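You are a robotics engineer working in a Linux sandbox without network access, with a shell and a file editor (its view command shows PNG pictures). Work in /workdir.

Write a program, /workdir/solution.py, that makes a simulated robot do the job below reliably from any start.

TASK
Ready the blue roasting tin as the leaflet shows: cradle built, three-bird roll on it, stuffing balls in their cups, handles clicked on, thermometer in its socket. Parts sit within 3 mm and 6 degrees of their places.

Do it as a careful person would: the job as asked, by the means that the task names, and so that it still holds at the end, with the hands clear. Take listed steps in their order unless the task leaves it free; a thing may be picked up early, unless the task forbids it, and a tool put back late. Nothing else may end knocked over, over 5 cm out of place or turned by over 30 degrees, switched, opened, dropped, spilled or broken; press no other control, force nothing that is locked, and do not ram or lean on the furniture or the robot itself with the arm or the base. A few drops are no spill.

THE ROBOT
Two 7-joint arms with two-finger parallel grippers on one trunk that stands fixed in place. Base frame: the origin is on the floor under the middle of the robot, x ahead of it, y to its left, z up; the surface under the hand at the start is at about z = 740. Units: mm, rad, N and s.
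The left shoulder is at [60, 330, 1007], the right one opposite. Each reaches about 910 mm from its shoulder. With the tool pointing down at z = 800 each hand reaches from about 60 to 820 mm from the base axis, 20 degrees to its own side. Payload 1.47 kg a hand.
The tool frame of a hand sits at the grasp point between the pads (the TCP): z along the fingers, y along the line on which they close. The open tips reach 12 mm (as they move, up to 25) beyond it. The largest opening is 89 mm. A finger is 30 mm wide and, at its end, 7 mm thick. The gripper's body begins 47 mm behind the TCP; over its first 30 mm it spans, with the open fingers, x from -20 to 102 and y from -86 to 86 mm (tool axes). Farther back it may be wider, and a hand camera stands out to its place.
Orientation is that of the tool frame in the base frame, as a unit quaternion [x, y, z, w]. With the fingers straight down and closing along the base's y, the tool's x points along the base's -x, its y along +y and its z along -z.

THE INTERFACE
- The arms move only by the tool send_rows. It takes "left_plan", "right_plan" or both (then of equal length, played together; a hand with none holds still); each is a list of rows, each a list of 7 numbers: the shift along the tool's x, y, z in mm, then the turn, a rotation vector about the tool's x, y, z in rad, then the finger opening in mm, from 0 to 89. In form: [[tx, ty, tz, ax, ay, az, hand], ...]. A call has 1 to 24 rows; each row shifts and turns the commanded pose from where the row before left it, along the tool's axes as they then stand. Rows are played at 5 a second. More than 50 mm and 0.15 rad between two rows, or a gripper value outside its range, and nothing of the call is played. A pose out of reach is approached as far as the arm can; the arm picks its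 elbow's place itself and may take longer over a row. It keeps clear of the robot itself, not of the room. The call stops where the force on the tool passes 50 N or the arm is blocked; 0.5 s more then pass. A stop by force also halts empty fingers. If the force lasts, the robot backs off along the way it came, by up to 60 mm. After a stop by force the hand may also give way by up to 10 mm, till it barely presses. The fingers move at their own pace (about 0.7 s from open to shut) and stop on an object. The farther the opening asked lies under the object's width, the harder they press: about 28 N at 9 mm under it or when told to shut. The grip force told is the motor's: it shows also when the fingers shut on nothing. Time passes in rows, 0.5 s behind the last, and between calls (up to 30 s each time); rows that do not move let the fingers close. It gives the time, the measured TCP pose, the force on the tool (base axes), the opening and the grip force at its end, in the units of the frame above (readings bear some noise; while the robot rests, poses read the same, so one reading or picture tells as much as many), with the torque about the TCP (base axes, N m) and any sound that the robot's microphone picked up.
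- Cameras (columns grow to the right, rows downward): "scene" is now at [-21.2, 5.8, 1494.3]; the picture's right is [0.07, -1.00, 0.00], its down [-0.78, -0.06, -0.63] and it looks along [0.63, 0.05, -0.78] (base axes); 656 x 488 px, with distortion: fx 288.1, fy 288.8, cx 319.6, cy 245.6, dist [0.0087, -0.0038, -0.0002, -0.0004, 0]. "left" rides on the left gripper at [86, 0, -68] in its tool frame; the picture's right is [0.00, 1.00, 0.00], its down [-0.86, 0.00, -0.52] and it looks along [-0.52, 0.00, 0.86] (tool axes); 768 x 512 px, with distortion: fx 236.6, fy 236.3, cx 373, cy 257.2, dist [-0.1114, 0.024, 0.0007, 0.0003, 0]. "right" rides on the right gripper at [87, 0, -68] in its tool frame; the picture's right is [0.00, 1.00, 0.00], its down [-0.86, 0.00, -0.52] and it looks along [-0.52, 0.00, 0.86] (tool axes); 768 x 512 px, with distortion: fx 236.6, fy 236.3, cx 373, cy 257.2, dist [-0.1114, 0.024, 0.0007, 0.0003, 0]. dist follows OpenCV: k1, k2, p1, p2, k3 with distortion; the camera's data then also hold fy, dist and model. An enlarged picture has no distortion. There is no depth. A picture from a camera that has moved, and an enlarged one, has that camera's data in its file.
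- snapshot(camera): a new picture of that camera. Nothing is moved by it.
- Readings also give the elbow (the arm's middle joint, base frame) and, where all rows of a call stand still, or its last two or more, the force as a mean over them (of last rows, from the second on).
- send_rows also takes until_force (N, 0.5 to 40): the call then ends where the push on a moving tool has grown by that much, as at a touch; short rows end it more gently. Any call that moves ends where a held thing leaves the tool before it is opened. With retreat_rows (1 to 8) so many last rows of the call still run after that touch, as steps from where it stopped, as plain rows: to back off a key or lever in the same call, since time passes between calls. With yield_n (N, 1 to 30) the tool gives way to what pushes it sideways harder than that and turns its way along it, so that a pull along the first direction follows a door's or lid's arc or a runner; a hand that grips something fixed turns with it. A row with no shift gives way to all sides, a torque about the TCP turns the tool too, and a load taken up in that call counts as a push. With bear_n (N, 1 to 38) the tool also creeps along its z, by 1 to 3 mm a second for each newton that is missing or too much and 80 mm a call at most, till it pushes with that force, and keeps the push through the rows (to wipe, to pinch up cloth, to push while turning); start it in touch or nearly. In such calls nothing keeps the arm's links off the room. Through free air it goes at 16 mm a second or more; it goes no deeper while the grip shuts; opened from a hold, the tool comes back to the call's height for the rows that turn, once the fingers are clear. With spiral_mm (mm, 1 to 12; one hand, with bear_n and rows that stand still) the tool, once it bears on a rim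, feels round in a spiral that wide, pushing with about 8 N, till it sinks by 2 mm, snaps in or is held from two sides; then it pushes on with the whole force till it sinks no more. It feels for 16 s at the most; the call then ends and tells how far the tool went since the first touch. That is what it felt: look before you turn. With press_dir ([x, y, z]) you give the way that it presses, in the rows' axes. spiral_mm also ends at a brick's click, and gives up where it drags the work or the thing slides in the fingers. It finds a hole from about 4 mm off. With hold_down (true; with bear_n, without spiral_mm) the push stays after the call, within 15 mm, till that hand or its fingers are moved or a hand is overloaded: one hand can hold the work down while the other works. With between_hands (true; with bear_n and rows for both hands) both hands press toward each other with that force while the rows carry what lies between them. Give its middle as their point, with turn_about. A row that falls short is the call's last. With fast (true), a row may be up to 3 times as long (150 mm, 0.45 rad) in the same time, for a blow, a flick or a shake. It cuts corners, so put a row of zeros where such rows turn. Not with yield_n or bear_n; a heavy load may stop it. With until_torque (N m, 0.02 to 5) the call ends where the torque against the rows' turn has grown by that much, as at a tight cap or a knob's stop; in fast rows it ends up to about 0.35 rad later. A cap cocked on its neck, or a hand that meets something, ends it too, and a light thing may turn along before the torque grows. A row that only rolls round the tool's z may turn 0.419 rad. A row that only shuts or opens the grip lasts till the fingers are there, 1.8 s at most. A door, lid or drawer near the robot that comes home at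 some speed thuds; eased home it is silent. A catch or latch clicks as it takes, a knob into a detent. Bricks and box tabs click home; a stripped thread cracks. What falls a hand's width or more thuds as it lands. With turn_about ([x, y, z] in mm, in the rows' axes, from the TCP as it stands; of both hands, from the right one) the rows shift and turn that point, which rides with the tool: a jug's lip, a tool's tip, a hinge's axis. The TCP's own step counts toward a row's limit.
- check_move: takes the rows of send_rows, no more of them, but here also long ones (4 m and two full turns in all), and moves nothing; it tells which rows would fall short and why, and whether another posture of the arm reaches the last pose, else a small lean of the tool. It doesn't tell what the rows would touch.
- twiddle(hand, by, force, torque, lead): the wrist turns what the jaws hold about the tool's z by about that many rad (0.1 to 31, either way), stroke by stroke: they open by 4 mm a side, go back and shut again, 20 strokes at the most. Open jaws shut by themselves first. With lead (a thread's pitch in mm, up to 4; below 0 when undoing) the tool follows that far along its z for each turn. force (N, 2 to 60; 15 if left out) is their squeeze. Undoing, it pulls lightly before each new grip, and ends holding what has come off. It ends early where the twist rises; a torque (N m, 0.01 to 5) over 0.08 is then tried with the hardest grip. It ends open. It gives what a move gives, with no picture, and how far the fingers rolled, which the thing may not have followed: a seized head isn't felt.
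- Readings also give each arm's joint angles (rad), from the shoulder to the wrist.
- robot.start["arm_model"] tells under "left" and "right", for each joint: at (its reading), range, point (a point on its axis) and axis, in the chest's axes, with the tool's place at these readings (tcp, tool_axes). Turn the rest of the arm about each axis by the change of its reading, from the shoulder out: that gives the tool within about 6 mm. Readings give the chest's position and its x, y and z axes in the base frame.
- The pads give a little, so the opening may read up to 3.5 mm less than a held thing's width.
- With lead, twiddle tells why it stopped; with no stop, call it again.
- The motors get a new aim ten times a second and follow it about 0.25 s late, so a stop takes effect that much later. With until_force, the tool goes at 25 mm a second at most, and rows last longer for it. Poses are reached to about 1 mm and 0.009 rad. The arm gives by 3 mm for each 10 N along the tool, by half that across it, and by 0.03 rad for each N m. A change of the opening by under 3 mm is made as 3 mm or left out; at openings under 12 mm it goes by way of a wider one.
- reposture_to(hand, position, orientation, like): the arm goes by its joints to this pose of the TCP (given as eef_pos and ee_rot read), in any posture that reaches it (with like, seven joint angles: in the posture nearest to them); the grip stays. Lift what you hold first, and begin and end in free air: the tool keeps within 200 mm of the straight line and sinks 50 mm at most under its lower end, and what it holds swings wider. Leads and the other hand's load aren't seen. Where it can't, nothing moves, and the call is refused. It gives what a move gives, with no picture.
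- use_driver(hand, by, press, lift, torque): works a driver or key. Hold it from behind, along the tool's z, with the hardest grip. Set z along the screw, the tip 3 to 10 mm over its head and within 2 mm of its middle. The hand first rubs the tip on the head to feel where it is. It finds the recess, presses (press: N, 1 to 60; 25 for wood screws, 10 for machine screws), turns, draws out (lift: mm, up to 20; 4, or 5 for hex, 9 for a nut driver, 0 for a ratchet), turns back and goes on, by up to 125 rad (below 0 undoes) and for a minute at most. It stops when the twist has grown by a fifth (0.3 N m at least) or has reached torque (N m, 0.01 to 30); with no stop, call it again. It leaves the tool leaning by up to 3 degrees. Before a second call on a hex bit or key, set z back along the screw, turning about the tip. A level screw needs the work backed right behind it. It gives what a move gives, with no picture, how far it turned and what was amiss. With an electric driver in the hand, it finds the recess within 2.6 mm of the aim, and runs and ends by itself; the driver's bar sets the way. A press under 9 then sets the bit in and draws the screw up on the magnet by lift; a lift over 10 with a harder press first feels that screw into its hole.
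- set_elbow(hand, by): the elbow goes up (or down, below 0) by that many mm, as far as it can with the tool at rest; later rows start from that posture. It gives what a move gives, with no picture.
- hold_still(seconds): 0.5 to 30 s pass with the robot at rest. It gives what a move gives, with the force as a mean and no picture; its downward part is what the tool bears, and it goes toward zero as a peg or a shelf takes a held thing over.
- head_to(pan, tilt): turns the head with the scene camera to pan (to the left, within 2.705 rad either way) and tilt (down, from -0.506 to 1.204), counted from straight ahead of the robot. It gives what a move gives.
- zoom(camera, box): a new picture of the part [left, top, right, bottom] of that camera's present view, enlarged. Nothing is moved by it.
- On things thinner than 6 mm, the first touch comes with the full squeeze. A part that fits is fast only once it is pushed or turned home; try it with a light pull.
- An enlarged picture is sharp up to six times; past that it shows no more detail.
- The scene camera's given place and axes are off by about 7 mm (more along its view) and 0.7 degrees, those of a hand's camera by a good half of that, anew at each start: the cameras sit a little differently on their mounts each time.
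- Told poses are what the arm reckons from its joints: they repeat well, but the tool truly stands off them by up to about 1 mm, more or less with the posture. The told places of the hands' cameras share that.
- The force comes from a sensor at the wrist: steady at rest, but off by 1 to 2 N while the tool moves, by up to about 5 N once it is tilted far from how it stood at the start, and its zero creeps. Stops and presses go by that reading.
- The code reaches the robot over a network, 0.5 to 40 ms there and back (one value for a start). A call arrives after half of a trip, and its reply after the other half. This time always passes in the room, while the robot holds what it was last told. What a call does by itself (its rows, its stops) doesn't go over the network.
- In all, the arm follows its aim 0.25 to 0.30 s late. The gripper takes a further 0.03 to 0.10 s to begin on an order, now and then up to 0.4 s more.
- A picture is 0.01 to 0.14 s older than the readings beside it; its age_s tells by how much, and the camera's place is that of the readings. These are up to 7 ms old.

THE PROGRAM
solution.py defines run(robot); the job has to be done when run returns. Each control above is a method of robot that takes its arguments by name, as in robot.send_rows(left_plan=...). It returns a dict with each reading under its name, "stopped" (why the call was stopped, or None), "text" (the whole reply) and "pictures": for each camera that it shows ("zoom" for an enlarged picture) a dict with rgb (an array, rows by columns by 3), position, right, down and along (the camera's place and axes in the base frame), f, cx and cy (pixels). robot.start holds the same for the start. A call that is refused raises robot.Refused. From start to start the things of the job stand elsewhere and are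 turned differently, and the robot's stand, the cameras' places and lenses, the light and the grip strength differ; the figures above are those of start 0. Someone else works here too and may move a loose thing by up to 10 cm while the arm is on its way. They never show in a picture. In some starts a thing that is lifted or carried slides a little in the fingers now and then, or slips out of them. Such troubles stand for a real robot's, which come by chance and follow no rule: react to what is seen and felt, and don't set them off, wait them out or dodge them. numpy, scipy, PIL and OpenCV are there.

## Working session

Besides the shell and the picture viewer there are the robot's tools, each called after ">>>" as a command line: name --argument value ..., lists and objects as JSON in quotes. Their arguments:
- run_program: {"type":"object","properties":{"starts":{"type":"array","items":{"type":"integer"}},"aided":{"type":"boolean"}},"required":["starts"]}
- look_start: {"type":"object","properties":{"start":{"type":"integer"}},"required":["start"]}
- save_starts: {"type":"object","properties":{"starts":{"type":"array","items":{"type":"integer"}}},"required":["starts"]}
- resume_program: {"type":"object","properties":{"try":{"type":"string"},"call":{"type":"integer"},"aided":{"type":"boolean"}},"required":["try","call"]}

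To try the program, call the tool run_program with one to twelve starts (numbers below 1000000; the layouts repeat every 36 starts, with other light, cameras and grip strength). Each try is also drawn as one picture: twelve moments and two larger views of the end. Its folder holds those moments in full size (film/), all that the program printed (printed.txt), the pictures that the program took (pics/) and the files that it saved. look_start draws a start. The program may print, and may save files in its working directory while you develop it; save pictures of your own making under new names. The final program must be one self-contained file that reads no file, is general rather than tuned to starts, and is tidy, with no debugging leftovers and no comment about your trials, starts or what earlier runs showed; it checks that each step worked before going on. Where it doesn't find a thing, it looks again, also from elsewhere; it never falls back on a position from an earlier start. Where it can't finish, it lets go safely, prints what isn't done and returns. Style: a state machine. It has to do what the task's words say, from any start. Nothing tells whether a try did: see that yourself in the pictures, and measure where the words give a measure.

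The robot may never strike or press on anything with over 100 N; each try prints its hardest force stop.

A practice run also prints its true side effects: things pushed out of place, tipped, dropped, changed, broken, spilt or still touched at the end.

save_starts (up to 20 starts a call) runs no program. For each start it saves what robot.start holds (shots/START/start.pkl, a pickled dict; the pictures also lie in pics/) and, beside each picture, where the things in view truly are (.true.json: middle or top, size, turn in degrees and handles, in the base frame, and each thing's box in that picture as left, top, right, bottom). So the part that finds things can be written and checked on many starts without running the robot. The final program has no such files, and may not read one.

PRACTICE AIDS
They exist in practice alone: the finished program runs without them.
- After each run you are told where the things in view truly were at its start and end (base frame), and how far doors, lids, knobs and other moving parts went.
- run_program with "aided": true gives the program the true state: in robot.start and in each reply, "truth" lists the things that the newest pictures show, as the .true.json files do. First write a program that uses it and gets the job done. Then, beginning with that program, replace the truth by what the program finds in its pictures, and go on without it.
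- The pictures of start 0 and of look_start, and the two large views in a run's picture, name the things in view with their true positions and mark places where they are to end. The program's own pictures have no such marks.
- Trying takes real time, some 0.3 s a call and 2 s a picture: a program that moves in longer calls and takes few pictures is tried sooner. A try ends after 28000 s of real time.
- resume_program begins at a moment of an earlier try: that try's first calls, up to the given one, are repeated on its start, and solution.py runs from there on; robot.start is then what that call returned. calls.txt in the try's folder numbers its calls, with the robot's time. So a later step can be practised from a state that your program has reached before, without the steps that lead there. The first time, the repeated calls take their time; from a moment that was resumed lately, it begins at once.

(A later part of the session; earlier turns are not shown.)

```bash
cd /workdir && wc -l src/*.py && cat src/10_geom.py src/25_parts.py src/27_kinds.py
```

```text
    82 src/10_geom.py
    47 src/15_dev.py
   128 src/20_shape.py
   128 src/25_parts.py
   160 src/27_kinds.py
   210 src/30_picture.py
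   205 src/35_find.py
   148 src/40_arm.py
   181 src/50_hand.py
   257 src/60_world.py
   248 src/70_plan.py
   572 src/80_job.py
  2366 total
import copy
import functools
import itertools
from collections import Counter
from contextlib import suppress
from dataclasses import dataclass
from enum import Enum, auto

import cv2
import numpy as np
from scipy.optimize import least_squares
from scipy.spatial import cKDTree
from scipy.spatial.transform import Rotation

# ---------------------------------------------------------------- rigid poses (4 x 4, mm)

X, Y, Z = np.eye(3)


def unit(v):
    v = np.asarray(v, float)
    return v / np.maximum(np.linalg.norm(v, axis=-1, keepdims=True), 1e-9)


def shift(x=0.0, y=0.0, z=0.0):
    T = np.eye(4)
    T[:3, 3] = x, y, z
    return T


def turn(axis, degrees):
    return twist([0, 0, 0, *(unit(axis) * degrees)])


def twist(v):
    """The pose with shift v[:3] and rotation vector v[3:] (degrees)."""
    T = shift(*v[:3])
    T[:3, :3] = cv2.Rodrigues(np.radians(np.asarray(v[3:], float)))[0]
    return T


def untwist(T):
    return np.r_[T[:3, 3], Rotation.from_matrix(T[:3, :3]).as_rotvec(degrees=True)]


def inverse(T):
    out = np.eye(4)
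    out[:3, :3] = T[:3, :3].T
    out[:3, 3] = -T[:3, :3].T @ T[:3, 3]
    return out


def carry(T, points):
    return np.asarray(points, float) @ T[:3, :3].T + T[:3, 3]


def flat(x, y, z, yaw):
    return shift(x, y, z) @ turn(Z, yaw)


def yaw_of(T):
    return np.degrees(np.arctan2(T[1, 0], T[0, 0]))


def wrap(degrees, period=360.0):
    return (degrees + period / 2) % period - period / 2


def apart(A, B):
    """Distance (mm) and angle (degrees) between two poses."""
    v = untwist(inverse(A) @ B)
    return np.linalg.norm(v[:3]), np.linalg.norm(v[3:])


def axes_pose(origin, x, z):
    z = unit(z)
    x = unit(x - z * (z @ x))
    T = shift(*origin)
    T[:3, :3] = np.c_[x, np.cross(z, x), z]
    return T


# ---------------------------------------------------------------- the kit, measured in mm

TABLE = 740.0
ALONG_X = axes_pose((0, 0, 0), Y, X)
HALF_TURNS = [np.eye(4), turn(Z, 180)]
CUPS = [(x, y) for x in (-99, -33, 33, 99) for y in (-85.7, 85.7)]
NOTCHES = [(0, 25.4), (21, 35.9), (-21, 35.9), (41.8, 42.0), (-41.8, 42.0)]
SLOT_X, SOCKET_X, TIN_FLOOR = 95.0, 129.3, 4.0


def tin_shape():
    """Origin on the table under the middle, x toward the thermometer's socket."""
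    s = Shape(3.0)
    for radius, (k, (x, y)) in itertools.product((15, 12), enumerate([(135, 95), (95, 135)] * 2)):
        corner = turn(Z, 90 * k) @ shift(x, y)
        s.circle(radius, 28.85, corner, 0, 90).line([(radius, 0, 28.85), (radius, -2 * y, 28.85)], corner)
    for k in (1, -1):
        s.box((-147, k * 107, 0), (147, k * 110, 28.6)).box((k * 147, -107, 0), (k * 150, 107, 28.6))
    for x, y in CUPS:
        s.circle(17.55, 9, shift(x, y)).circle(14.6, 9, shift(x, y))
    s.skin = np.r_[s.skin, s.points]
    for x, k in itertools.product((SLOT_X, -SLOT_X), (1, -1)):
        at = shift(x) @ np.diag([1.0, k, 1.0, 1.0])
        s.line([(-3.35, 58.25, 22.8), (3.35, 58.25, 22.8)], at)
        for j in (1, -1):
            s.box((x + j * 3.35, k * 29.85, 3), (x + j * 7.75, k * 62.5, 19.8))
            s.box((x + j * 5.4, k * 29.85, 3), (x + j * 7.75, k * 62.5, 22.8))
            s.line([(j * 5.4, 58.25, 22.8), (j * 5.4, 29.85, 22.8), (j * 7.75, 29.85, 22.8), (j * 7.75, 62.5, 22.8),
                    (0, 62.5, 22.8)], at)
            s.line([(j * 3.35, 58.25, 19.8), (j * 3.35, 29.85, 19.8)], at)
    s.cylinder(9.6, 3, 34.2, shift(SOCKET_X), rims=())
    return s.circle(8.5, 36, shift(SOCKET_X)).circle(4.3, 34.2, shift(SOCKET_X))


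def frame_shape():
    """Origin in the middle of the lower edge, x across the plate."""
    s = Shape(2.0)
    half = [(57.8, 0), (57.8, 75.2), (47.85, 75.2), (46.05, 38.7), (37.5, 38.7), (37.5, 44.1), (34.75, 48.3),
            (28.15, 48.3), (25.4, 44.1), (25.4, 32.6), (16.6, 32.6), (16.6, 38.05), (13.85, 42.25), (7.2, 42.25),
            (4.45, 38.05), (4.45, 22.1)]
    s.extrusion(half + [(-y, z) for y, z in half[::-1]], -3, 3, ALONG_X).box((-3, -57.8, 0), (3, 57.8, 22.1))
    for k in (1, -1):
        for y0, y1, z in ((4.45, 57.8, 32.6), (25.4, 57.8, 38.7), (4.45, 16.6, 38.05), (25.4, 37.5, 44.1),
                          (7.2, 13.85, 42.25), (28.15, 34.75, 48.3), (47.85, 57.8, 75.2)):
            s.box((-3, k * y0, 22), (3, k * y1, z))
        s.cylinder(3, 75.2, 86, shift(0, k * 53), rims=(1,)).circle(2, 87, shift(0, k * 53))
    return s


def rod_shape():
    s = Shape(3.0).cylinder(3.25, -101, 101, ALONG_X, rims=())
    s.spacing = 1.0
    return s.cylinder(5.9, 101.6, 107.4, ALONG_X).cylinder(5.9, -107.4, -101.6, ALONG_X)


def handle_shape():
    s = Shape(3.0).box((-66, -9, -7.5), (66, 9, 7.5), edges=True)
    s.spacing = 1.0
    for x, z in itertools.product((53, -53), (7.5, -7.5)):
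        s.circle(3.3, z, shift(x))
    return s


def thermometer_shape():
    """Origin in the middle of the head, the stem along -z."""
    return Shape(2.0).cylinder(19.5, -5.7, 5.7).circle(17.7, 6.7).cylinder(4, -63, -5.7, rims=(0,))


def stand_shape():
    return Shape(2.0).cylinder(28, 0, 5).cylinder(11, 5, 33).circle(4.4, 32)


def roll_shape():
    s = Shape(3.0).cylinder(28.9, -66, 66, ALONG_X, rims=()).cylinder(25.5, -73, 73, ALONG_X, rims=())
    s.rounds, s.solids[0, :, 3] = s.rounds[s.rounds[:, 6] > 28], s.solids[0, :, 3] - 1
    for x, side in itertools.product((-54.8, -27.4, 0, 27.4, 54.8), (0.9, -0.9)):
        s.circle(28.8, x + side, ALONG_X)
    return s.cylinder(23.8, -77.5, -73, ALONG_X, rims=(0,)).cylinder(23.8, 73, 77.5, ALONG_X, rims=(1,))


def squashed_roll_shape():
    s, section = Shape(3.0), np.diag([1, 0.85, 1.0, 1]) @ ALONG_X
    for x, radius in ((-77.5, 22.3), (-55, 28.3), (-27.5, 28.3), (0, 28.3), (27.5, 28.3), (55, 28.3), (77.5, 22.3)):
        s.circle(radius, x, section)
    a = np.radians(np.arange(12) * 30)
    return s.prism(np.c_[24 * np.cos(a), 28 * np.sin(a)], -70, 70, ALONG_X)


def tray_shape():
    s = Shape(4.0)
    for k in (1, -1):
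        s.line([(-100, k * 119, 11), (100, k * 119, 11)]).line([(k * 119, -100, 11), (k * 119, 100, 11)])
    s.skin = np.r_[s.points, s.points * [0.96, 0.96, 0.8]]
    return s


def rack_shape(half, rail, height):
    """A plate with two rails along y."""
    s = Shape(4.0).box((-half[0], -half[1], 0), (*half, 7.5), edges=True)
    for k in (1, -1):
        s.box((k * rail[0], -half[1], 7), (k * rail[1], half[1], height))
    return s


def leaflet_shape():
    """Origin in the middle of the lower edge; the board leans back toward +x."""
    board = Shape(5.0, 12.0).box((0, -210, 0), (1, 210, 305), turn(Y, 17.5), edges=True)
    return board.line([(0, -200, 9), (0, 200, 9)], turn(Y, 17.5))


def fingers_shape():
    """The edges of the fully open fingers that the hand's own camera sees, in the tool frame."""
    s = Shape(1.0)
    for ends, k in itertools.product((((15, 46.7, 10.3), (15, 50.6, 10.3)), ((12, 44.7, 10.8), (-12, 44.7, 10.8)),
                                      ((15, 52, 11), (15, 52, -1)), ((15, 44.3, 8), (15, 44.3, -24)),
                                      ((9, 57.35, 0), (9, 57.55, -22))), (1, -1)):
        s.line(np.multiply(ends, (1, k, 1)))
    return s


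def room_shape():
    """Origin on the table's near left corner; its skin is the side wall with the window sill, and the back wall."""
    s = Shape(6.0).line([(0, -900, 0), (0, 0, 0), (807, 0, 0), (807, -200, 0)])
    s.skin = (Shape(mesh=16.0).prism([(-400, 0), (807, 0), (807, 0.1)], 0, 640).box((-400, -68, 225), (365, 0, 255))
              .prism([(807, 0), (807, -1000), (807.1, 0)], 0, 400)).skin
    return s


def fingertips(gap):
    """How far the fingertips reach beyond the tool's origin at an opening."""
    return np.sqrt(55 ** 2 - (gap / 2 - 9) ** 2) - 30


@dataclass(eq=False)
class Grip:
    """A pose of the tool in a thing's frame, and how wide the thing is there. A rough grip only serves to shift it.

    The fingers go deeper by sink unless they touch the floor first, as their rounded ends would squeeze a thin thing out."""

    pose: np.ndarray
    width: float
    cost: float = 0.0
    rough: bool = False
    sink: float = 0.0


@dataclass(eq=False)
class Kind:
    """A sort of thing.

    rests: the ways it lies on a floor at z = 0, under the sign by which it is then first noticed.
    period: the turn on the floor after which it looks the same. proof: the least support that counts as seen.
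    twins: moves that leave it the same. The fingers come wider than a grip's width by margin, shut under it by bite (food
    only so far that it keeps no dent) and let go by slack. squashed: how it looks in the fingers, if they change it.
    sidestep leads from one close look at it to the next (tool axes). tumbles: more ways it may lie after a fall."""

    name: str
    shape: Shape
    rests: dict
    period: float
    colour: str = ""
    proof: float = 0.4
    count: int = 1
    twins: list = ()
    grips: list = ()
    margin: float = 10.0
    bite: float = 10.0
    slack: float = 10.0
    squashed: "Kind" = None
    spin_axis: int = None
    sidestep: tuple = (0, 45, 0)
    tumbles: list = ()

    def locate(self, pictures, T, span, grain=0.7):
        span = np.array(span, float)
        if self is BALL:
            return locate_ball(pictures, T, span)
        if self.spin_axis is not None:
            span[3 + self.spin_axis] = 0
        return locate(pictures, self.shape, T, span, grain)


@dataclass(eq=False)
class Thing:
    kind: Kind
    pose: np.ndarray

    @property
    def skin(self):
        return carry(self.pose, self.kind.shape.skin)

    @property
    def solids(self):
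        return self.kind.shape.solids_at(self.pose)


def grips(width, depth, pitches=(0,), rolls=(0,), offsets=(0,), at=np.eye(4), cost=0.0, rough=False, sink=0.0):
    """Grips from above that close along y, the fingertips depth beyond the point at."""
    return [Grip(at @ turn(X, 180) @ turn(Y, pitch) @ turn(X, roll) @ shift(offset, 0, depth - fingertips(width)),
                 width, cost + 0.03 * abs(offset) + 0.01 * abs(roll), rough, sink)
            for pitch, roll, offset in itertools.product(pitches, rolls, offsets)]


def spins(axis, angles, flips=(np.eye(4),)):
    return [turn(axis, angle) @ flip for angle in angles for flip in flips]


FINGERS, IN_STAND = fingers_shape(), shift(0, 0, 68)
POST_GRIPS = [grip for y, (pitch, offset, depth) in itertools.product((52.3, -52.3), (
    (0, 0, 4), (25, 0, 8), (-25, 0, 8), (45, 15, 3), (-45, -15, 3), (55, 15, 2.6), (-55, -15, 2.6), (80, 8, 1.5), (-80, -8, 1.5)))
              for grip in grips(11, depth, (pitch,), offsets=(offset,), at=shift(0, y, 58), rough=True)]
ROOM = Kind("table", room_shape(), {}, 360)
LEAFLET = Kind("leaflet", leaflet_shape(), {}, 360)
TIN = Kind("tin", tin_shape(), {"blue": [np.eye(4)]}, 180, "blue", 0.3)
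TRAY = Kind("tray", tray_shape(), {"white": [np.eye(4)]}, 90, "white")
STAND = Kind("stand", stand_shape(), {"brown": [np.eye(4)]}, 0, "brown", 0.5)
FRAME = Kind("frame", frame_shape(), {"rack": [shift(0, 0, 8)]}, 180, proof=0.36, count=2, twins=HALF_TURNS,
             grips=grips(6, 0, (0, 8, 16, -8, -16), at=flat(0, 0, 19, 90)) + POST_GRIPS, margin=14, slack=14,
             tumbles=[shift(0, 0, z) @ turn(Y, tilt) for z, tilt in ((1, 0), (3, 25), (3, 50), (3, 70), (3.5, 90), (22, 104))])
ROD = Kind("rod", rod_shape(), {"rack": [shift(0, 0, 19.5)], "lines": [shift(0, 0, 6)]}, 180, proof=0.28, count=5,
           twins=spins(X, range(-30, 31, 5), HALF_TURNS),
           grips=grips(6.5, 7, (0, 10, -10), sink=1.5) + grips(6.5, 4.5, (0, 10, -10, 20, -20), cost=2.0, sink=3)
           + grips(6.5, 4.5, (0, 15, -15), offsets=(20, -20, 40, -40, 60, -60), rough=True, sink=3)
           + grips(6.5, 2, (10, -10), offsets=(0, 40, -40), cost=3.0, rough=True, sink=3),
           margin=9, slack=9, spin_axis=0, tumbles=[shift(0, 0, z) @ turn(Y, tilt) for z, tilt in ((40, 0), (28, 12), (28, -12))])
ROLL = Kind("roll", roll_shape(), {"meat": [shift(0, 0, 28.3)]}, 180, "meat", 0.3,
            twins=spins(X, range(-20, 21, 5), HALF_TURNS), grips=grips(55.5, 8, (0, 10, -10, 20, -20)),
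            margin=15, bite=9, slack=8, spin_axis=0, tumbles=[shift(0, 0, 60)],
            squashed=Kind("squashed roll", squashed_roll_shape(), {}, 180, proof=0.3, spin_axis=0))
BALL = Kind("ball", Sphere(15.5), {"crust": [shift(0, 0, 15.3)]}, 0, "crust", 0.45, count=8,
            twins=spins(Z, range(0, 360, 15)),
            grips=grips(31, 5, (0, 4, 7, 10, 16, 23, 30, -10), (0, 8, -8), (0, 4, -4))
            + grips(31, 3.5, (0, 4, 7, 10, 20), (15, -15, 21, -21), (0, 4), cost=0.5) + grips(31, 5, (38, 45), rough=True),
            margin=11, bite=2.6, slack=6, sidestep=(-70, 0, 0), tumbles=[shift(0, 0, 50)])
HANDLE = Kind("handle", handle_shape(), {"red": [shift(0, 0, 7.5)]}, 180, "red", count=2, twins=HALF_TURNS,
              grips=grips(18, 0, (0, 10, -10, 20, -20))
              + grips(18, 0, (0, 20, -20), (10, -10), rough=True, sink=3)
              + grips(18, 0, (0, 20, -20, 35, -35), offsets=(40, -40), cost=1.0, rough=True), slack=1.5,
              tumbles=[shift(0, 0, 9) @ turn(X, 90), shift(0, 0, 45), shift(0, 0, 25) @ turn(Y, 15), shift(0, 0, 25) @ turn(Y, -15)])
THERMOMETER = Kind("thermometer", thermometer_shape(),
                   {"corners": [shift(0, 0, 19.4) @ turn(Y, 90), shift(0, 0, 20.5) @ turn(Y, 74.7)]}, 360, proof=0.28,
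                   twins=spins(Z, range(0, 360, 10)),
                   grips=grips(39, 6, (0, 10, 20, 30))
                   + grips(39, 7, (-22, -30, -38, -45, -52), offsets=(0, 6), cost=0.5)
                   + grips(39, 7, (36, 42, 48), offsets=(0, -6, 6), cost=0.5)
                   + grips(39, 5, (60, -60, 75, -75, 90, -90, 105, -105, 120, -120), rough=True)
                   + grips(13, -7, (0, 20, -20), at=turn(X, 90), rough=True),
                   margin=11, slack=5, spin_axis=2,
                   tumbles=[IN_STAND, shift(0, 0, 6.7) @ turn(Y, 180), shift(0, 0, 25) @ turn(Y, 125)])
PARTS = FRAME, ROD, ROLL, BALL, HANDLE, THERMOMETER


class Rack:
    """The rack in which all the parts of a kind lie side by side: its own kind, their kind as one row, their slots."""

    def __init__(self, kind, shape, slots):
        self.kind, row = Kind("rack", shape, {}, 180), Shape()
        self.slots = [slot @ kind.rests["rack"][0] for slot in slots]
        for slot in self.slots:
            row.add(kind.shape, slot)
        self.row = Kind(kind.name + "s", row, {"rack": [np.eye(4)]}, 180, proof=kind.proof)


RACKS = {FRAME: Rack(FRAME, rack_shape((45, 50), (17, 31), 21), [shift(x) for x in (-24, 24)]),
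         ROD: Rack(ROD, rack_shape((70, 77), (55, 65), 24), [shift(0, y) for y in range(-64, 65, 32)])}


@dataclass(eq=False)
class Place:
    """Where a part belongs in the tin's frame. It goes in from entry mm above; part is what sits there."""

    kind: Kind
    pose: np.ndarray
    entry: float
    part: Thing = None


def leaflet_steps():
    """The places of all parts, in the leaflet's order. Places in one list may be filled in any order."""
    rods = [Place(ROD, shift(0, y, TIN_FLOOR + z), 14) for y, z in NOTCHES]
    return [[Place(FRAME, shift(x, 0, TIN_FLOOR), 20) for x in (SLOT_X, -SLOT_X)],
            rods[:1], rods[1:3], rods[3:],
            [Place(ROLL, shift(0, 0, TIN_FLOOR + 59.4), 3)],
            [Place(BALL, shift(x, y, TIN_FLOOR + 15.3), 3) for x, y in CUPS],
            [Place(HANDLE, flat(x, 0, TIN_FLOOR + 75.2 + 7.5, 90), 12) for x in (SLOT_X, -SLOT_X)],
            [Place(THERMOMETER, shift(SOCKET_X, 0, TIN_FLOOR + 63), 14)]]
```

```bash
cd /workdir && cat src/50_hand.py src/40_arm.py
```

```text
# ---------------------------------------------------------------- cameras and hands

class Camera:
    """Takes enlarged pictures; mount corrects the camera's told pose."""

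    def __init__(self, robot, name):
        self.robot, self.name = robot, name
        self.lens = robot.start["pictures"][name]
        self.mount = np.eye(4)

    def picture(self, pose, points):
        """A picture that holds the points, with the camera at pose.

        The place told with a picture stands a little off the arm's readings, so the one derived from these is kept."""
        size = np.array(self.lens["rgb"].shape[1::-1])
        local = carry(inverse(pose @ self.mount), points)
        plane = (local[:, :2] / np.maximum(local[:, 2:], 10)).clip(-1.6, 1.6)
        square = (plane ** 2).sum(1, keepdims=True).clip(0, 2.5)
        k1, k2 = self.lens.get("dist", (0, 0))[:2]
        pixels = self.lens["f"] * plane * (1 + k1 * square + k2 * square ** 2) + [self.lens["cx"], self.lens["cy"]]
        low, high = pixels.min(0).clip(0, size), pixels.max(0).clip(0, size)
        half = size * np.clip(((high - low) / size).max(), 1 / 6, 0.98) / 2
        middle = ((low + high) / 2).clip(half, size - half)
        box = [int(v) for v in np.r_[middle - half, middle + half]]
        data = self.robot.zoom(camera=self.name, box=box)["pictures"]["zoom"]
        picture = Picture(dict(data, position=pose[:3, 3]), self.mount)
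        _CALLS[1] += 1; picture.number = _CALLS[1] - 1; _CALLS[0] += 1; log("    zoom", picture.number, box)  #dev
        return picture


def paced(path, speed):
    """One pose a row along the path; fast moves ease in and out."""
    steps = np.array([untwist(inverse(A) @ B) for A, B in zip(path, path[1:])])
    lengths = np.maximum(np.linalg.norm(steps[:, :3], axis=1), 5.5 * np.linalg.norm(steps[:, 3:], axis=1)) + 1e-6
    marks = np.r_[0, np.cumsum(lengths)]
    pace = np.ones(int(np.ceil(marks[-1] * 5 / speed)))
    if speed > 60 and marks[-1] > 8:
        pace = np.r_[0.25, 0.6, pace[1:], 0.6, 0.25]
    poses = []
    for mark in np.cumsum(pace) / pace.sum() * marks[-1]:
        k = min(np.searchsorted(marks, mark), len(steps)) - 1
        poses.append(path[k] @ twist(steps[k] * (mark - marks[k]) / lengths[k]))
    return poses


class Hand:
    """One arm with its gripper and camera. aim is the commanded pose, pose the measured one.

    rest is out of the head's view of the table. The arm gets there by its joints from gate, where the upper arm stands
    upright, which keeps the elbow off the wall. failures are poses at which something went wrong. tip is where the fingers truly stand in the
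    told tool frame, and bias is how far off this arm reckons the tin."""

    def __init__(self, robot, name):
        self.robot, self.name = robot, name
        self.side = 1 if name == "left" else -1
        self.camera, self.tip = Camera(robot, name), np.eye(4)
        self.note(robot.start)
        self.aim, self.opening = self.pose, min(self.gap, 89.0)
        self.parked, self.failures, self.bias = False, [], np.eye(4)
        self.camera_on_tool = inverse(self.pose) @ camera_pose(self.camera.lens)
        self.rest = tool_pose((230, 360, 1200) if self.side > 0 else (260, -450, 1170), 0)
        self.gate = tool_pose((520, 200 * self.side, 1100), 0)

    def note(self, reply):
        def read(key):
            return np.array(reply[f"{self.name}_{key}"], float)

        told = shift(*read("eef_pos"))
        told[:3, :3] = Rotation.from_quat(read("ee_rot")).as_matrix()
        self.pose = told @ self.tip
        self.force, self.torque, self.joints = read("ft_force"), read("wrist_torque"), read("joint angles")
        self.gap, self.squeeze, self.elbow = float(read("finger_gap")), float(read("gripper_force")), read("elbow")
        self.stopped = reply["stopped"]
        self.snapped = any(line.startswith("heard") and "snap" in line for line in reply["text"].splitlines())
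        log_reply(self, reply)  #dev

    def move_tip(self, by):
        self.tip, self.pose, self.aim = self.tip @ by, self.pose @ by, self.aim @ by
        self.camera_on_tool = inverse(by) @ self.camera_on_tool

    def play(self, poses, **options):
        """Passes through the poses, one a row. False if the move was cut short."""
        for first in range(0, len(poses), 24):
            path = [self.aim, *poses[first:first + 24]]
            steps = [untwist(inverse(A) @ B) for A, B in zip(path, path[1:])]
            told = (untwist(self.tip @ twist(step) @ inverse(self.tip)) for step in steps)
            rows = [[*step[:3].tolist(), *np.radians(step[3:]).tolist(), float(self.opening)] for step in told]
            log("play", len(rows), options)  #dev
            self.aim = path[-1]  #dev
            self.note(self.robot.send_rows(**{self.name + "_plan": rows}, **options))
            self.aim = path[-1]
            if self.stopped:
                passed = (A @ twist(step * share) for A, step in zip(path, steps) for share in np.linspace(0, 1, 21))
                self.aim = min(passed, key=lambda T: sum(apart(T, self.pose)))
            if self.stopped or "until_force" not in options:
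                self.track()
            if self.stopped:
                return False
        return True

    def track(self):
        """Rows are relative, so aim can drift from what the arm is really told: this keeps it near the measured pose."""
        error = untwist(inverse(self.aim) @ self.pose).reshape(2, 3)
        excess = (np.linalg.norm(error, axis=1, keepdims=True) - [[1.0], [0.55]]).clip(0)
        self.aim = self.aim @ twist((unit(error) * excess).ravel())

    def follow(self, legs, speed=200.0, **options):
        """Moves along the legs (lists of poses) at up to speed, in mm/s."""
        poses = [self.aim]
        for leg in legs:
            poses += paced([poses[-1], *leg], speed)
        return self.play(poses[1:] + poses[-1:] * (not options), **options)

    def go(self, T, speed=120.0, **options):
        return self.follow([[T]], speed, **options)

    def feel(self, T, speed, force):
        """Moves to T, unless it meets something first. True if it did."""
        speed = max(speed, apart(self.aim, T)[0] / 4.6)
        return not self.go(T, speed, until_force=force)

    def press(self, force):
        """Pushes straight down in short steps till something snaps or the force is reached, and eases off again.

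        The arm gives outward as it pushes, so the aim is drawn in to match. True if something snapped."""
        aim, start, free, snapped = self.aim, self.pose[:3, 3], self.force, False
        outward = unit((start - shoulder(self.side))[:2])
        for _ in range(16):
            if snapped or self.force[2] - free[2] > force:
                break
            aside = 0.3 * (self.force - free)[:2] - 0.5 * (self.pose[:3, 3] - start)[:2] - 0.75 * outward
            self.play([shift(*aside, -2.5) @ self.aim], until_force=40)
            snapped = self.snapped
        self.follow([[raised(aim, self.pose[2, 3] - start[2])]], 30, until_force=40)
        return snapped

    def settle(self, T, within=0.25):
        """Goes to T and corrects what the arm falls short by sideways."""
        self.go(T, 60)
        for _ in range(4):
            error = T[:2, 3] - self.pose[:2, 3]
            if np.linalg.norm(error) > within:
                self.go(shift(*0.8 * error) @ self.aim)

    def open_to(self, opening):
        self.opening = float(np.clip(opening, 0, 89))
        self.play([self.aim])

    def pinch(self, opening):
        """Shuts the fingers on something soft, a little farther each time, till they hold it lightly."""
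        for _ in range(4):
            self.open_to(opening)
            self.play([self.aim])
            if self.squeeze > 2.3:
                break
            self.open_to(opening + 3.5)
            opening -= 1.1

    def swing_to(self, T):
        """Goes to T by the joints, into the elbow-up posture."""
        try:
            self.note(self.robot.reposture_to(hand=self.name, position=(T @ inverse(self.tip))[:3, 3].tolist(),
                                              orientation=Rotation.from_matrix(T[:3, :3]).as_quat().tolist(),
                                              like=posture(self.side, T)[0].tolist()))
        except self.robot.Refused as refusal:
            log("REFUSED", refusal)  #dev
            return False
        self.aim = self.pose if self.stopped else T
        return not self.stopped

    def picture(self, points):
        """A picture of the points. It also tells where the tool stood, and the fingers as solids."""
        picture = self.camera.picture(self.pose @ self.camera_on_tool, points)
        picture.tool = picture.told @ inverse(self.camera_on_tool)
        fingers = Shape(mesh=100.0)
        for (low, high), k in itertools.product(finger_boxes(self.gap), (1, -1)):
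            fingers.box(low * [1, k, 1], high * [1, k, 1])
        picture.screens = picture.fingers = list(fingers.solids_at(picture.tool))
        return picture


# ---------------------------------------------------------------- what an arm can reach, and the room it needs

def shoulder(side):
    return np.array([60.0, 330.0 * side, 1007.0])


def dot(a, b):
    return (a * b).sum(-1)


def posture(side, T):
    """Joint angles with the elbow up, and the places of elbow and wrist, for tool poses T (any leading axes)."""
    upper, fore, upper_bend, fore_bend = 297.7, 351.2, 0.177, 0.223
    x, z = T[..., :3, 0], T[..., :3, 2]
    flange = T[..., :3, 3] - 247 * z - shoulder(side)
    forearm = unit(flange * [1, 1, 0])
    for _ in range(6):
        offset = unit(forearm - z * dot(forearm, z)[..., None])
        wrist = flange - 76 * offset
        span, outward = np.linalg.norm(wrist, axis=-1), unit(wrist * [1, 1, 0])
        rise = np.arcsin(wrist[..., 2] / span)
        at_shoulder = np.arccos(((upper ** 2 + span ** 2 - fore ** 2) / (2 * upper * span)).clip(-1, 1))
        at_wrist = np.arccos(((fore ** 2 + span ** 2 - upper ** 2) / (2 * fore * span)).clip(-1, 1))
        pitch = (rise - at_wrist - fore_bend)[..., None]
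        forearm = outward * np.cos(pitch) + Z * np.sin(pitch)

    def angle(a, b, axis):
        return np.arctan2(dot(np.cross(a, b), axis), dot(a, b))

    joints = np.stack([-side * angle(X, outward, Z), np.pi / 2 - rise - at_shoulder - upper_bend, 0 * span,
                       upper_bend + fore_bend + at_shoulder + at_wrist,
                       -side * angle(np.cross(Z, outward), np.cross(forearm, z), forearm),
                       np.arccos(dot(forearm, z).clip(-1, 1)), -side * angle(offset, x, z)], -1)
    lift = (rise + at_shoulder)[..., None]
    return joints, shoulder(side) + upper * (outward * np.cos(lift) + Z * np.sin(lift)), shoulder(side) + wrist


def strain(side, T, slack=0.0):
    """How awkward tool poses are for the arm; infinite where it can't take them. slack eases the limits."""
    joints = posture(side, T)[0]
    inward, q = joints[..., 0], np.moveaxis(np.abs(joints), -1, 0)
    able = ((inward < 1.3 + slack) & (q[3] > 0.66 - slack) & (q[3] < 2.9) & (q[4] < 1.9 + slack)
            & (q[5] > 0.3 - slack) & (q[5] < 2.6) & (q[6] < 2.75 + slack))
    cost = (2.5 * (inward - 0.6).clip(0) + 6 * (-0.6 - joints[..., 1]).clip(0) + 6 * (0.95 - q[3]).clip(0) + 0.3 * q[4] + 3 * (0.6 - q[5]).clip(0)
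            + 0.1 * q[6] + 2 * (q[6] - 1.9).clip(0))
    return np.where(able, cost, np.inf)


def finger_boxes(gap):
    """Boxes (low and high corner, tool frame) round the finger on the +y side: pad, backing and links."""
    y, tip = gap / 2, fingertips(gap)
    return np.array([[(-15, y, tip - 45), (15, y + 7, tip)],
                     [(-9, y, tip - 45), (9, y + 13, tip - 9)],
                     [(-15, max(y - 20, 0), -47), (15, y + 18, tip - 41)],
                     [(-9, y, -80), (9, y + 34, tip - 51)],
                     [(-9, y, -85), (9, min(y + 52, 86), tip - 60)]])


BODY_BOXES = np.array([[(-26, 0, -85), (26, 52, -47)], [(-38, 0, -170), (38, 52, -85)],
                       [(-56, 0, -126), (0, 20, -83)], [(68, 0, -105), (106, 20, -58)],
                       [(25, 0, -135), (90, 12, -88)]], float)


def box_distance(points, boxes):
    outside = np.maximum(boxes[:, None, 0] - points, points - boxes[:, None, 1])
    return np.sqrt((outside.clip(0) ** 2).sum(-1)) + outside.max(-1).clip(None, 0)


def link_distance(points, a, b):
    along = ((points - a) @ (b - a) / ((b - a) @ (b - a))).clip(0, 1)
    return np.linalg.norm(points - a - along[:, None] * (b - a), axis=1)


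class Clutter:
    """Points on everything that hand and arm have to keep clear of."""

    FAR = 30.0

    def __init__(self, points):
        points = points[np.unique(np.rint(points / 1.5) @ [1e8, 1e4, 1], return_index=True)[1]]
        self.points = points[points[:, 2] > TABLE + 2]
        self.tall = self.points[self.points[:, 2] > TABLE + 60]
        self.tree = cKDTree(self.points)
        self.patches = {}

    def gap_to(self, points):
        return min(self.tree.query(points, distance_upper_bound=self.FAR)[0].min(), self.FAR)

    def near(self, point):
        cell = tuple(np.rint(point / 30) * 30)
        if cell not in self.patches:
            self.patches[cell] = self.points[self.tree.query_ball_point(cell, 185)]
        return self.patches[cell]

    def round_hand(self, T, gap, most=FAR):
        """Free space round the gripper at pose T."""
        boxes = np.r_[finger_boxes(gap), BODY_BOXES]
        slope = T[2, :3]
        lowest = ((T[2, 3] + boxes[:, :, 0] * slope[0]).min(1) + (boxes[:, :, 2] * slope[2]).min(1)
                  - boxes[:, 1, 1] * abs(slope[1]))
        x, y, z = local = T[:3, :3].T @ (self.near(carry(T, (20, 0, -65))) - T[:3, 3]).T
        np.abs(y, out=y)
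        half = np.where(z > -47 + most, 15, np.where(x > 0, 106, 56))
        local = local[:, (z < 25 + most) & (np.abs(x) < half + most) & (y < min(gap / 2 + 52, 86) + most)]
        return min(box_distance(local.T, boxes).min(initial=most), 2 * (lowest.min() - TABLE))

    def round_arm(self, side, T):
        """Free space round the wrist and the forearm."""
        _, elbow, wrist = posture(side, T)
        neck, flange = carry(T, [(0, 0, -185), (0, 0, -255)])
        hinge, middle = 35 * unit(np.cross(wrist - elbow, T[:3, 2])), 0.6 * wrist + 0.4 * elbow
        links = ((neck, flange, 50), (flange, wrist, 52), (wrist - hinge, wrist + hinge, 52), (wrist, middle, 62),
                 (middle, elbow, 84))
        return min(min(link_distance(self.tall, a, b).min(initial=1e3), min(a[2], b[2]) - TABLE) - radius
                   for a, b, radius in links)

    def round(self, side, T, gap, most=FAR):
        return min(self.round_hand(T, gap, most), self.round_arm(side, T) / 2)


def tool_pose(place, yaw, lean=(0.0, 0.0)):
    """Fingers down, the camera's side toward yaw; lean (degrees along x and y) swings the fingertips that way."""
    return twist([*place, lean[1], -lean[0], 0]) @ turn(Z, yaw) @ turn(X, 180)


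def tool_angles(T):
    """The yaw and lean of tool_pose."""
    lean = unit(T[:2, 2]) * np.degrees(np.arccos(np.clip(-T[2, 2], -1, 1)))
    return yaw_of(inverse(tool_pose((0, 0, 0), 0, lean) @ turn(X, 180)) @ T), lean


def raised(T, by):
    return shift(0, 0, by) @ T


def sweep(side, A, B):
    """Poses in a straight line from A to B, with the wrist turning the way that keeps it off its stop."""
    ends = []
    for T in (A, B):
        yaw, lean = tool_angles(T)
        x, y = T[:2, 3] - shoulder(side)[:2]
        bearing = np.degrees(np.arctan2(y, x))
        ends.append(np.r_[T[:3, 3], bearing + wrap(yaw - bearing), lean])
    change = ends[1] - ends[0]
    count = int(max(np.linalg.norm(change[:3]) / 20, np.linalg.norm(change[3:]) / 6)) + 2
    return np.array([tool_pose(v[:3], v[3], v[4:]) for v in np.linspace(*ends, count)])
```

```bash
cd /workdir && sed -n 1,300p src/80_job.py
```

```text
# ---------------------------------------------------------------- the job

PATIENCE, TOLERANCE = 8, 2.1
PATIENCE = 5  #dev
ROUND_THE_TIN = [(0, 0), (-240, 130), (-240, -130), (0, 280), (0, -280), (170, 130), (170, -130), (-240, 360), (-240, -360)]
PROBES = [(0.0, 0.0)] + [radius * turn(Z, angle)[:2, 0] for radius, step in ((1.6, 60), (3.1, 36))
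                         for angle in range(0, 360, step)]


class State(Enum):
    START = auto()
    CALIBRATE = auto()
    SURVEY = auto()
    SEARCH = auto()
    CONFIRM = auto()
    CHOOSE = auto()
    AIM = auto()
    DRAG = auto()
    GRASP = auto()
    LIFT = auto()
    CARRY = auto()
    SEAT = auto()
    RELEASE = auto()
    CHECK = auto()
    INSPECT = auto()
    RECOVER = auto()
    FINISH = auto()
    DONE = auto()


def round_about(thing, margin):
    """Points that frame a thing in a picture."""
    skin = thing.kind.shape.skin
    return carry(thing.pose, list(itertools.product(*zip(skin.min(0) - margin, skin.max(0) + margin))))


def squared_up(T):
    """The pose (tool frame) of a part, once the pads have centred it and pressed its sides flat against them."""
    normal = T[:3, np.abs(T[1, :3]).argmax()]
    out = twist([0, 0, 0, *np.degrees(np.cross(normal * np.sign(normal[1]), Y))]) @ T
    out[:3, 3] = T[:3, 3]
    return out


class Job:
    """The state machine. Each state is a method that returns the next state; a Setback leads to RECOVER.

    setbacks, and shifts of parts on the table, are counted since the last part went in. seen is the held part's pose as
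    the hand's camera last had it. leads are spots near which a missing part may be, and suspects may be such parts."""

    def __init__(self, robot):
        self.robot = robot
        self.hands = [Hand(robot, "left"), Hand(robot, "right")]
        self.scene = Camera(robot, "scene")
        self.world = World(tuple(self.hands))
        self.move = self.seen = self.trouble = None
        self.calibrated, self.setbacks, self.shifts = False, 0, 0
        self.inspections, self.leads, self.suspects = [], [], []

    def run(self, state=State.START):
        while state is not State.DONE:
            log("==", state.name); checkpoint(self, state)  #dev
            try:
                state = getattr(self, state.name.lower())()
            except Exception as setback:
                if not isinstance(setback, Setback): import traceback; traceback.print_exc()  #dev
                log("SETBACK", setback); print("setback in", state.name, setback)  #dev
                self.trouble, state = setback, State.FINISH if state is State.RECOVER else State.RECOVER

    # ------------------------------------------------------------ moving and looking

    @property
    def hand(self):
        return self.hands[0]

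    def use(self, hand):
        """Makes this the working hand, with the other one out of the way."""
        if hand is not self.hand:
            self.park()
            self.world.move_tin(self.world.tin.pose @ inverse(self.hand.bias) @ hand.bias)
            self.hands.reverse()

    def swing(self, goal):
        if not self.hand.swing_to(goal):
            raise Setback("the arm was stopped on its way")

    def park(self):
        if not self.hand.parked:
            self.travel(self.hand.gate)
            self.swing(self.hand.rest)
            self.hand.parked = True

    def travel(self, goal):
        """Takes the working hand to goal on a clear path, and brings an elbow that has drifted back up."""
        hand, held, clutter = self.hand, self.world.held, self.world.clutter()
        if hand.parked:
            hand.parked = False
            self.swing(hand.gate)
        legs = plan_path(hand, goal, clutter, carry(held.pose, held.kind.shape.skin[::2]) if held else None)
        if legs is None:
            raise Setback("there is no clear way for the arm")
        for stretch in stretches(legs):
            if not hand.follow(stretch, 160 if held else 220):
                raise Setback("the arm was stopped on its way")
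            drift = np.linalg.norm(hand.elbow - posture(hand.side, hand.aim)[1])
            if drift > np.clip(clutter.round_arm(hand.side, hand.aim) - 20, 25, 70):
                hand.swing_to(hand.aim)

    def overview(self):
        self.park()
        pose, pictures = camera_pose(self.scene.lens), []
        for xs, ys in itertools.product(((150, 530), (530, 930)), ((-520, -140), (-140, 240), (240, 640))):
            pictures.append(self.scene.picture(pose, list(itertools.product(xs, ys, (TABLE, TABLE + 40)))))
        return Overview(from_above(pictures, (120, -560), (1000, 700)))

    def beside(self, hover, step):
        """A free pose about step (tool axes) from hover, on either side; hover itself if there is none."""
        hand, clutter = self.hand, self.world.clutter()
        poses = (raised(hover, up) @ shift(*np.multiply(step, share)) for up in (0, 20) for share in (1, -1, 0.6, -0.6))
        return next((T for T in poses if strain(hand.side, T) < 9 and clutter.round(hand.side, T, hand.opening) > 12),
                    hover)

    def look(self, points, *poses):
        pictures = []
        for T in poses:
            if T is not self.hand.aim:
                self.travel(T)
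            pictures.append(self.hand.picture(points))
        return pictures

    def find_tin_in(self, picture, span):
        T = self.world.fit([picture], self.world.tin, span)
        if T is None:
            raise Setback("the tin isn't where it was")
        return T

    def sight_tin(self, pictures):
        """Blends these pictures into what is known of the tin's pose (if it has moved, they alone count).

        The cameras' poses are then shifted to match, so that the pictures measure against the tin."""
        world = self.world
        T = world.fit(pictures, world.tin, [6, 6, 1, 0.2, 0.2, 2])
        if T is None or support(pictures, TIN.shape, T) < 0.45:
            raise Setback("the tin isn't where it was")
        change = untwist(inverse(world.tin.pose) @ T)
        world.sightings = 1 if np.linalg.norm(change[:2]) > 4 or abs(change[5]) > 1.2 else world.sightings + 1
        world.move_tin(world.tin.pose @ twist(change * max(1 / world.sightings, 0.4)))
        for picture in pictures:
            picture.pose = world.tin.pose @ inverse(T) @ picture.pose

    # ------------------------------------------------------------ states: getting to know the table

    def start(self):
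        for hand in self.hands:
            hand.parked = hand.parked or (hand.swing_to(hand.gate) and hand.swing_to(hand.rest))
        view = self.overview()
        self.world.room.pose = self.world.find_room(view.picture, 170)
        self.world.find_leaflets(view)
        self.world.find_tin(view)
        return State.CALIBRATE

    def calibrate(self):
        """Corrects the mounts of all cameras by their views of the tin, and measures where the side wall stands."""
        world, tin, reckoned = self.world, self.world.tin, {}
        corner = carry(world.room.pose, [(-40, 40, 0), (-40, -400, 0), (550, 40, 0)])
        for hand in world.hands:
            self.use(hand)
            hand.opening, views = 89.0, []
            for distance, twist_by in ((280, 0), (240, 75), (240, -75)):
                T = viewpoint(hand, world.clutter(), tin.pose[:3, 3], distance, twist_by)
                if T is not None:
                    picture, = self.look(np.r_[round_about(tin, 25), carry(T, FINGERS.points)], T)
                    slide = 18 if views else 48
                    views.append((picture, self.find_tin_in(picture, [slide, slide, 16, 0.7, 0.7, 3])))
                    world.move_tin(views[-1][1])
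            if not views:
                raise Setback("the tin is out of reach")
            fingers = finger_views([picture for picture, _ in views])
            hand.camera.mount, off, tip = calibrate(
                (TIN.shape, [20, 20, 0, 0.2, 0.2, 3], [(picture, tin.pose, T) for picture, T in views]),
                (FINGERS, [0.3, 0.3, 0.3, 0, 0, 0], fingers))
            proofs = [support([picture], TIN.shape, tin.pose @ off) for picture, _ in views]
            proofs.append(np.mean([support([picture], FINGERS, tool @ tip) for picture, tool, _ in fingers]))
            log("mount", hand.name, untwist(hand.camera.mount), pv(tin.pose @ off), "tip", tip[:3, 3], np.round(proofs, 2))  #dev
            if min(proofs) < 0.45 or np.linalg.norm(tip[:3, 3]) > 5:
                raise Setback("the views of the tin and of the fingers don't agree")
            world.move_tin(tin.pose @ off)
            hand.move_tip(tip)
            reckoned[hand] = tin.pose
            if hand.side > 0:
                world.room.pose = world.find_room(*self.look(corner, hand.gate), 45)
        for hand in world.hands:
            hand.bias = inverse(tin.pose) @ reckoned[hand]
        self.park()
        of_tin, of_room = (self.scene.picture(camera_pose(self.scene.lens), points) for points in (round_about(tin, 50), corner))
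        self.scene.mount, *_ = calibrate(
            (TIN.shape, [0.3, 0.3, 0.3, 0.05, 0.05, 0.1], [(of_tin, tin.pose, self.find_tin_in(of_tin, [48, 48, 0, 0, 0, 3]))]),
            (ROOM.shape, [1, 1, 0.3, 0, 0, 0.1], [(of_room, world.room.pose, world.find_room(of_room, 45))]))
        log("mount scene", untwist(self.scene.mount))  #dev
        self.calibrated, world.sightings = True, 1
        return State.SURVEY

    def survey(self):
        world, view = self.world, self.overview()
        world.find_leaflets(view)
        world.find_tin(view)
        world.forget_absent(view)
        self.suspects += world.find_parts(view)
        self.leads += list(world.tin.pose[:2, 3] + ROUND_THE_TIN)
        return State.CARRY if world.held else State.CHOOSE

    def look_round(self, point, distance, frame):
        """Pictures of the points in frame, from several sides of point, with the handiest hand; none if it is out of reach."""
        for hand in sorted(self.hands, key=lambda hand: np.linalg.norm(point - shoulder(hand.side)) - 150 * (hand is self.hand)):
            poses = [viewpoint(hand, self.world.clutter(), point, distance, twist_by) for twist_by in (65, 0, -65)]
            poses = [T for T in poses if T is not None]
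            if len(poses) > 1:
                self.use(hand)
                hand.opening = 89.0
                return self.look(frame, *poses)
        return []

    @property
    def certainty(self):
        """The proof at which a part that was missing counts as found."""
        return 0.52 - 0.02 * self.setbacks

    def search(self):
        """Looks at the table round the next lead, for all that is missing or has shifted."""
        world, point = self.world, np.r_[self.leads.pop(0)[:2], TABLE]
        pictures = self.look_round(point, 290, point + list(itertools.product((-170, 170), (-170, 170), [0])))
        if pictures:
            log("searching", point, [p.number for p in pictures]); _SEARCHES.append((_plain(self, {}, self.robot), point, [(p.number, p.pose, p.tool, p.fingers) for p in pictures])); pickle.dump(_SEARCHES, open("searches.pkl", "wb"))  #dev
            world.take_stock(pictures)
            for kind in PARTS:
                self.suspects += world.find_strays(pictures, kind, point, 190, self.certainty + 0.08)
        return State.CHOOSE

    def confirm(self):
        """Takes a close look at what may be a missing part."""
        thing = self.suspects.pop(0)
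        point = thing.pose[:3, 3]
        pictures = self.look_round(point, 230, round_about(thing, 35)) if self.world.missing(thing.kind) else []
        if pictures:
            log("searching", point, [p.number for p in pictures], "close", thing.kind.name); _SEARCHES.append((_plain(self, {}, self.robot), point, [(p.number, p.pose, p.tool, p.fingers) for p in pictures])); pickle.dump(_SEARCHES, open("searches.pkl", "wb"))  #dev
            self.world.find_strays(pictures, thing.kind, point, 35, self.certainty)
        return State.CHOOSE

    def choose(self):
        world = self.world
        if self.suspects:
            return State.CONFIRM
        if self.leads and any(map(world.missing, PARTS)):
            return State.SEARCH
        world.adopt()
        place, self.leads = world.due(), []
        stage = place and place.kind
        if stage in (ROLL, HANDLE, None) and stage not in self.inspections:
            self.inspections.append(stage)
            return State.INSPECT
        if not place:
            return State.FINISH
        if world.missing(place.kind):
            raise Setback(f"a {place.kind.name} is not in sight")
        if self.shifts > PATIENCE:
            raise Setback(f"shifting the {place.kind.name} doesn't bring it within reach")
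        things = [thing for thing in world.loose if thing.kind is place.kind]
        astray = [thing for thing in things if world.in_tin(thing.pose[:3, 3])]
        self.move = plan_step(world, self.hands, astray or things, place) or plan_step(world, self.hands, things, place)
        if not self.move:
            self.lose_sight_of((astray or things)[0], "can't be brought to its place")
        log("move", self.move.hand.name, place.kind.name, pv(self.move.pick), "->", pv(self.move.put), self.move.place is not None)  #dev
        return State.AIM

    # ------------------------------------------------------------ states: taking a part

    def lose_sight_of(self, thing, why="isn't where it was"):
        self.world.loose.remove(thing)
        self.world.doubts.append(thing)
        self.leads.append(thing.pose[:3, 3])
        raise Setback(f"the {thing.kind.name} {why}")

    def aim(self):
        world, thing, hover = self.world, self.move.thing, backed(self.move.pick)
        self.use(self.move.hand)
        self.hand.opening = self.move.opening
        pictures = self.look(round_about(thing, 22), self.beside(hover, thing.kind.sidestep), hover)
        T = world.fit(pictures, thing, level_span(thing.pose, 10, 6, 3, 1), level_span(thing.pose, 6, 4, 6, 8))
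        if T is None:
            self.lose_sight_of(thing)
        thing.pose = T
        planned, self.move = self.move, plan_step(world, [self.hand], [thing], world.due())
        if not self.move or (planned.grip and not self.move.grip):
            self.shifts += 1
            return State.CHOOSE
        return State.GRASP if self.move.grip else State.DRAG

    def approach(self):
        """Brings the open fingers to the move's pick pose, with a last look at the part on the way."""
        hand, move, thing = self.hand, self.move, self.move.thing
```

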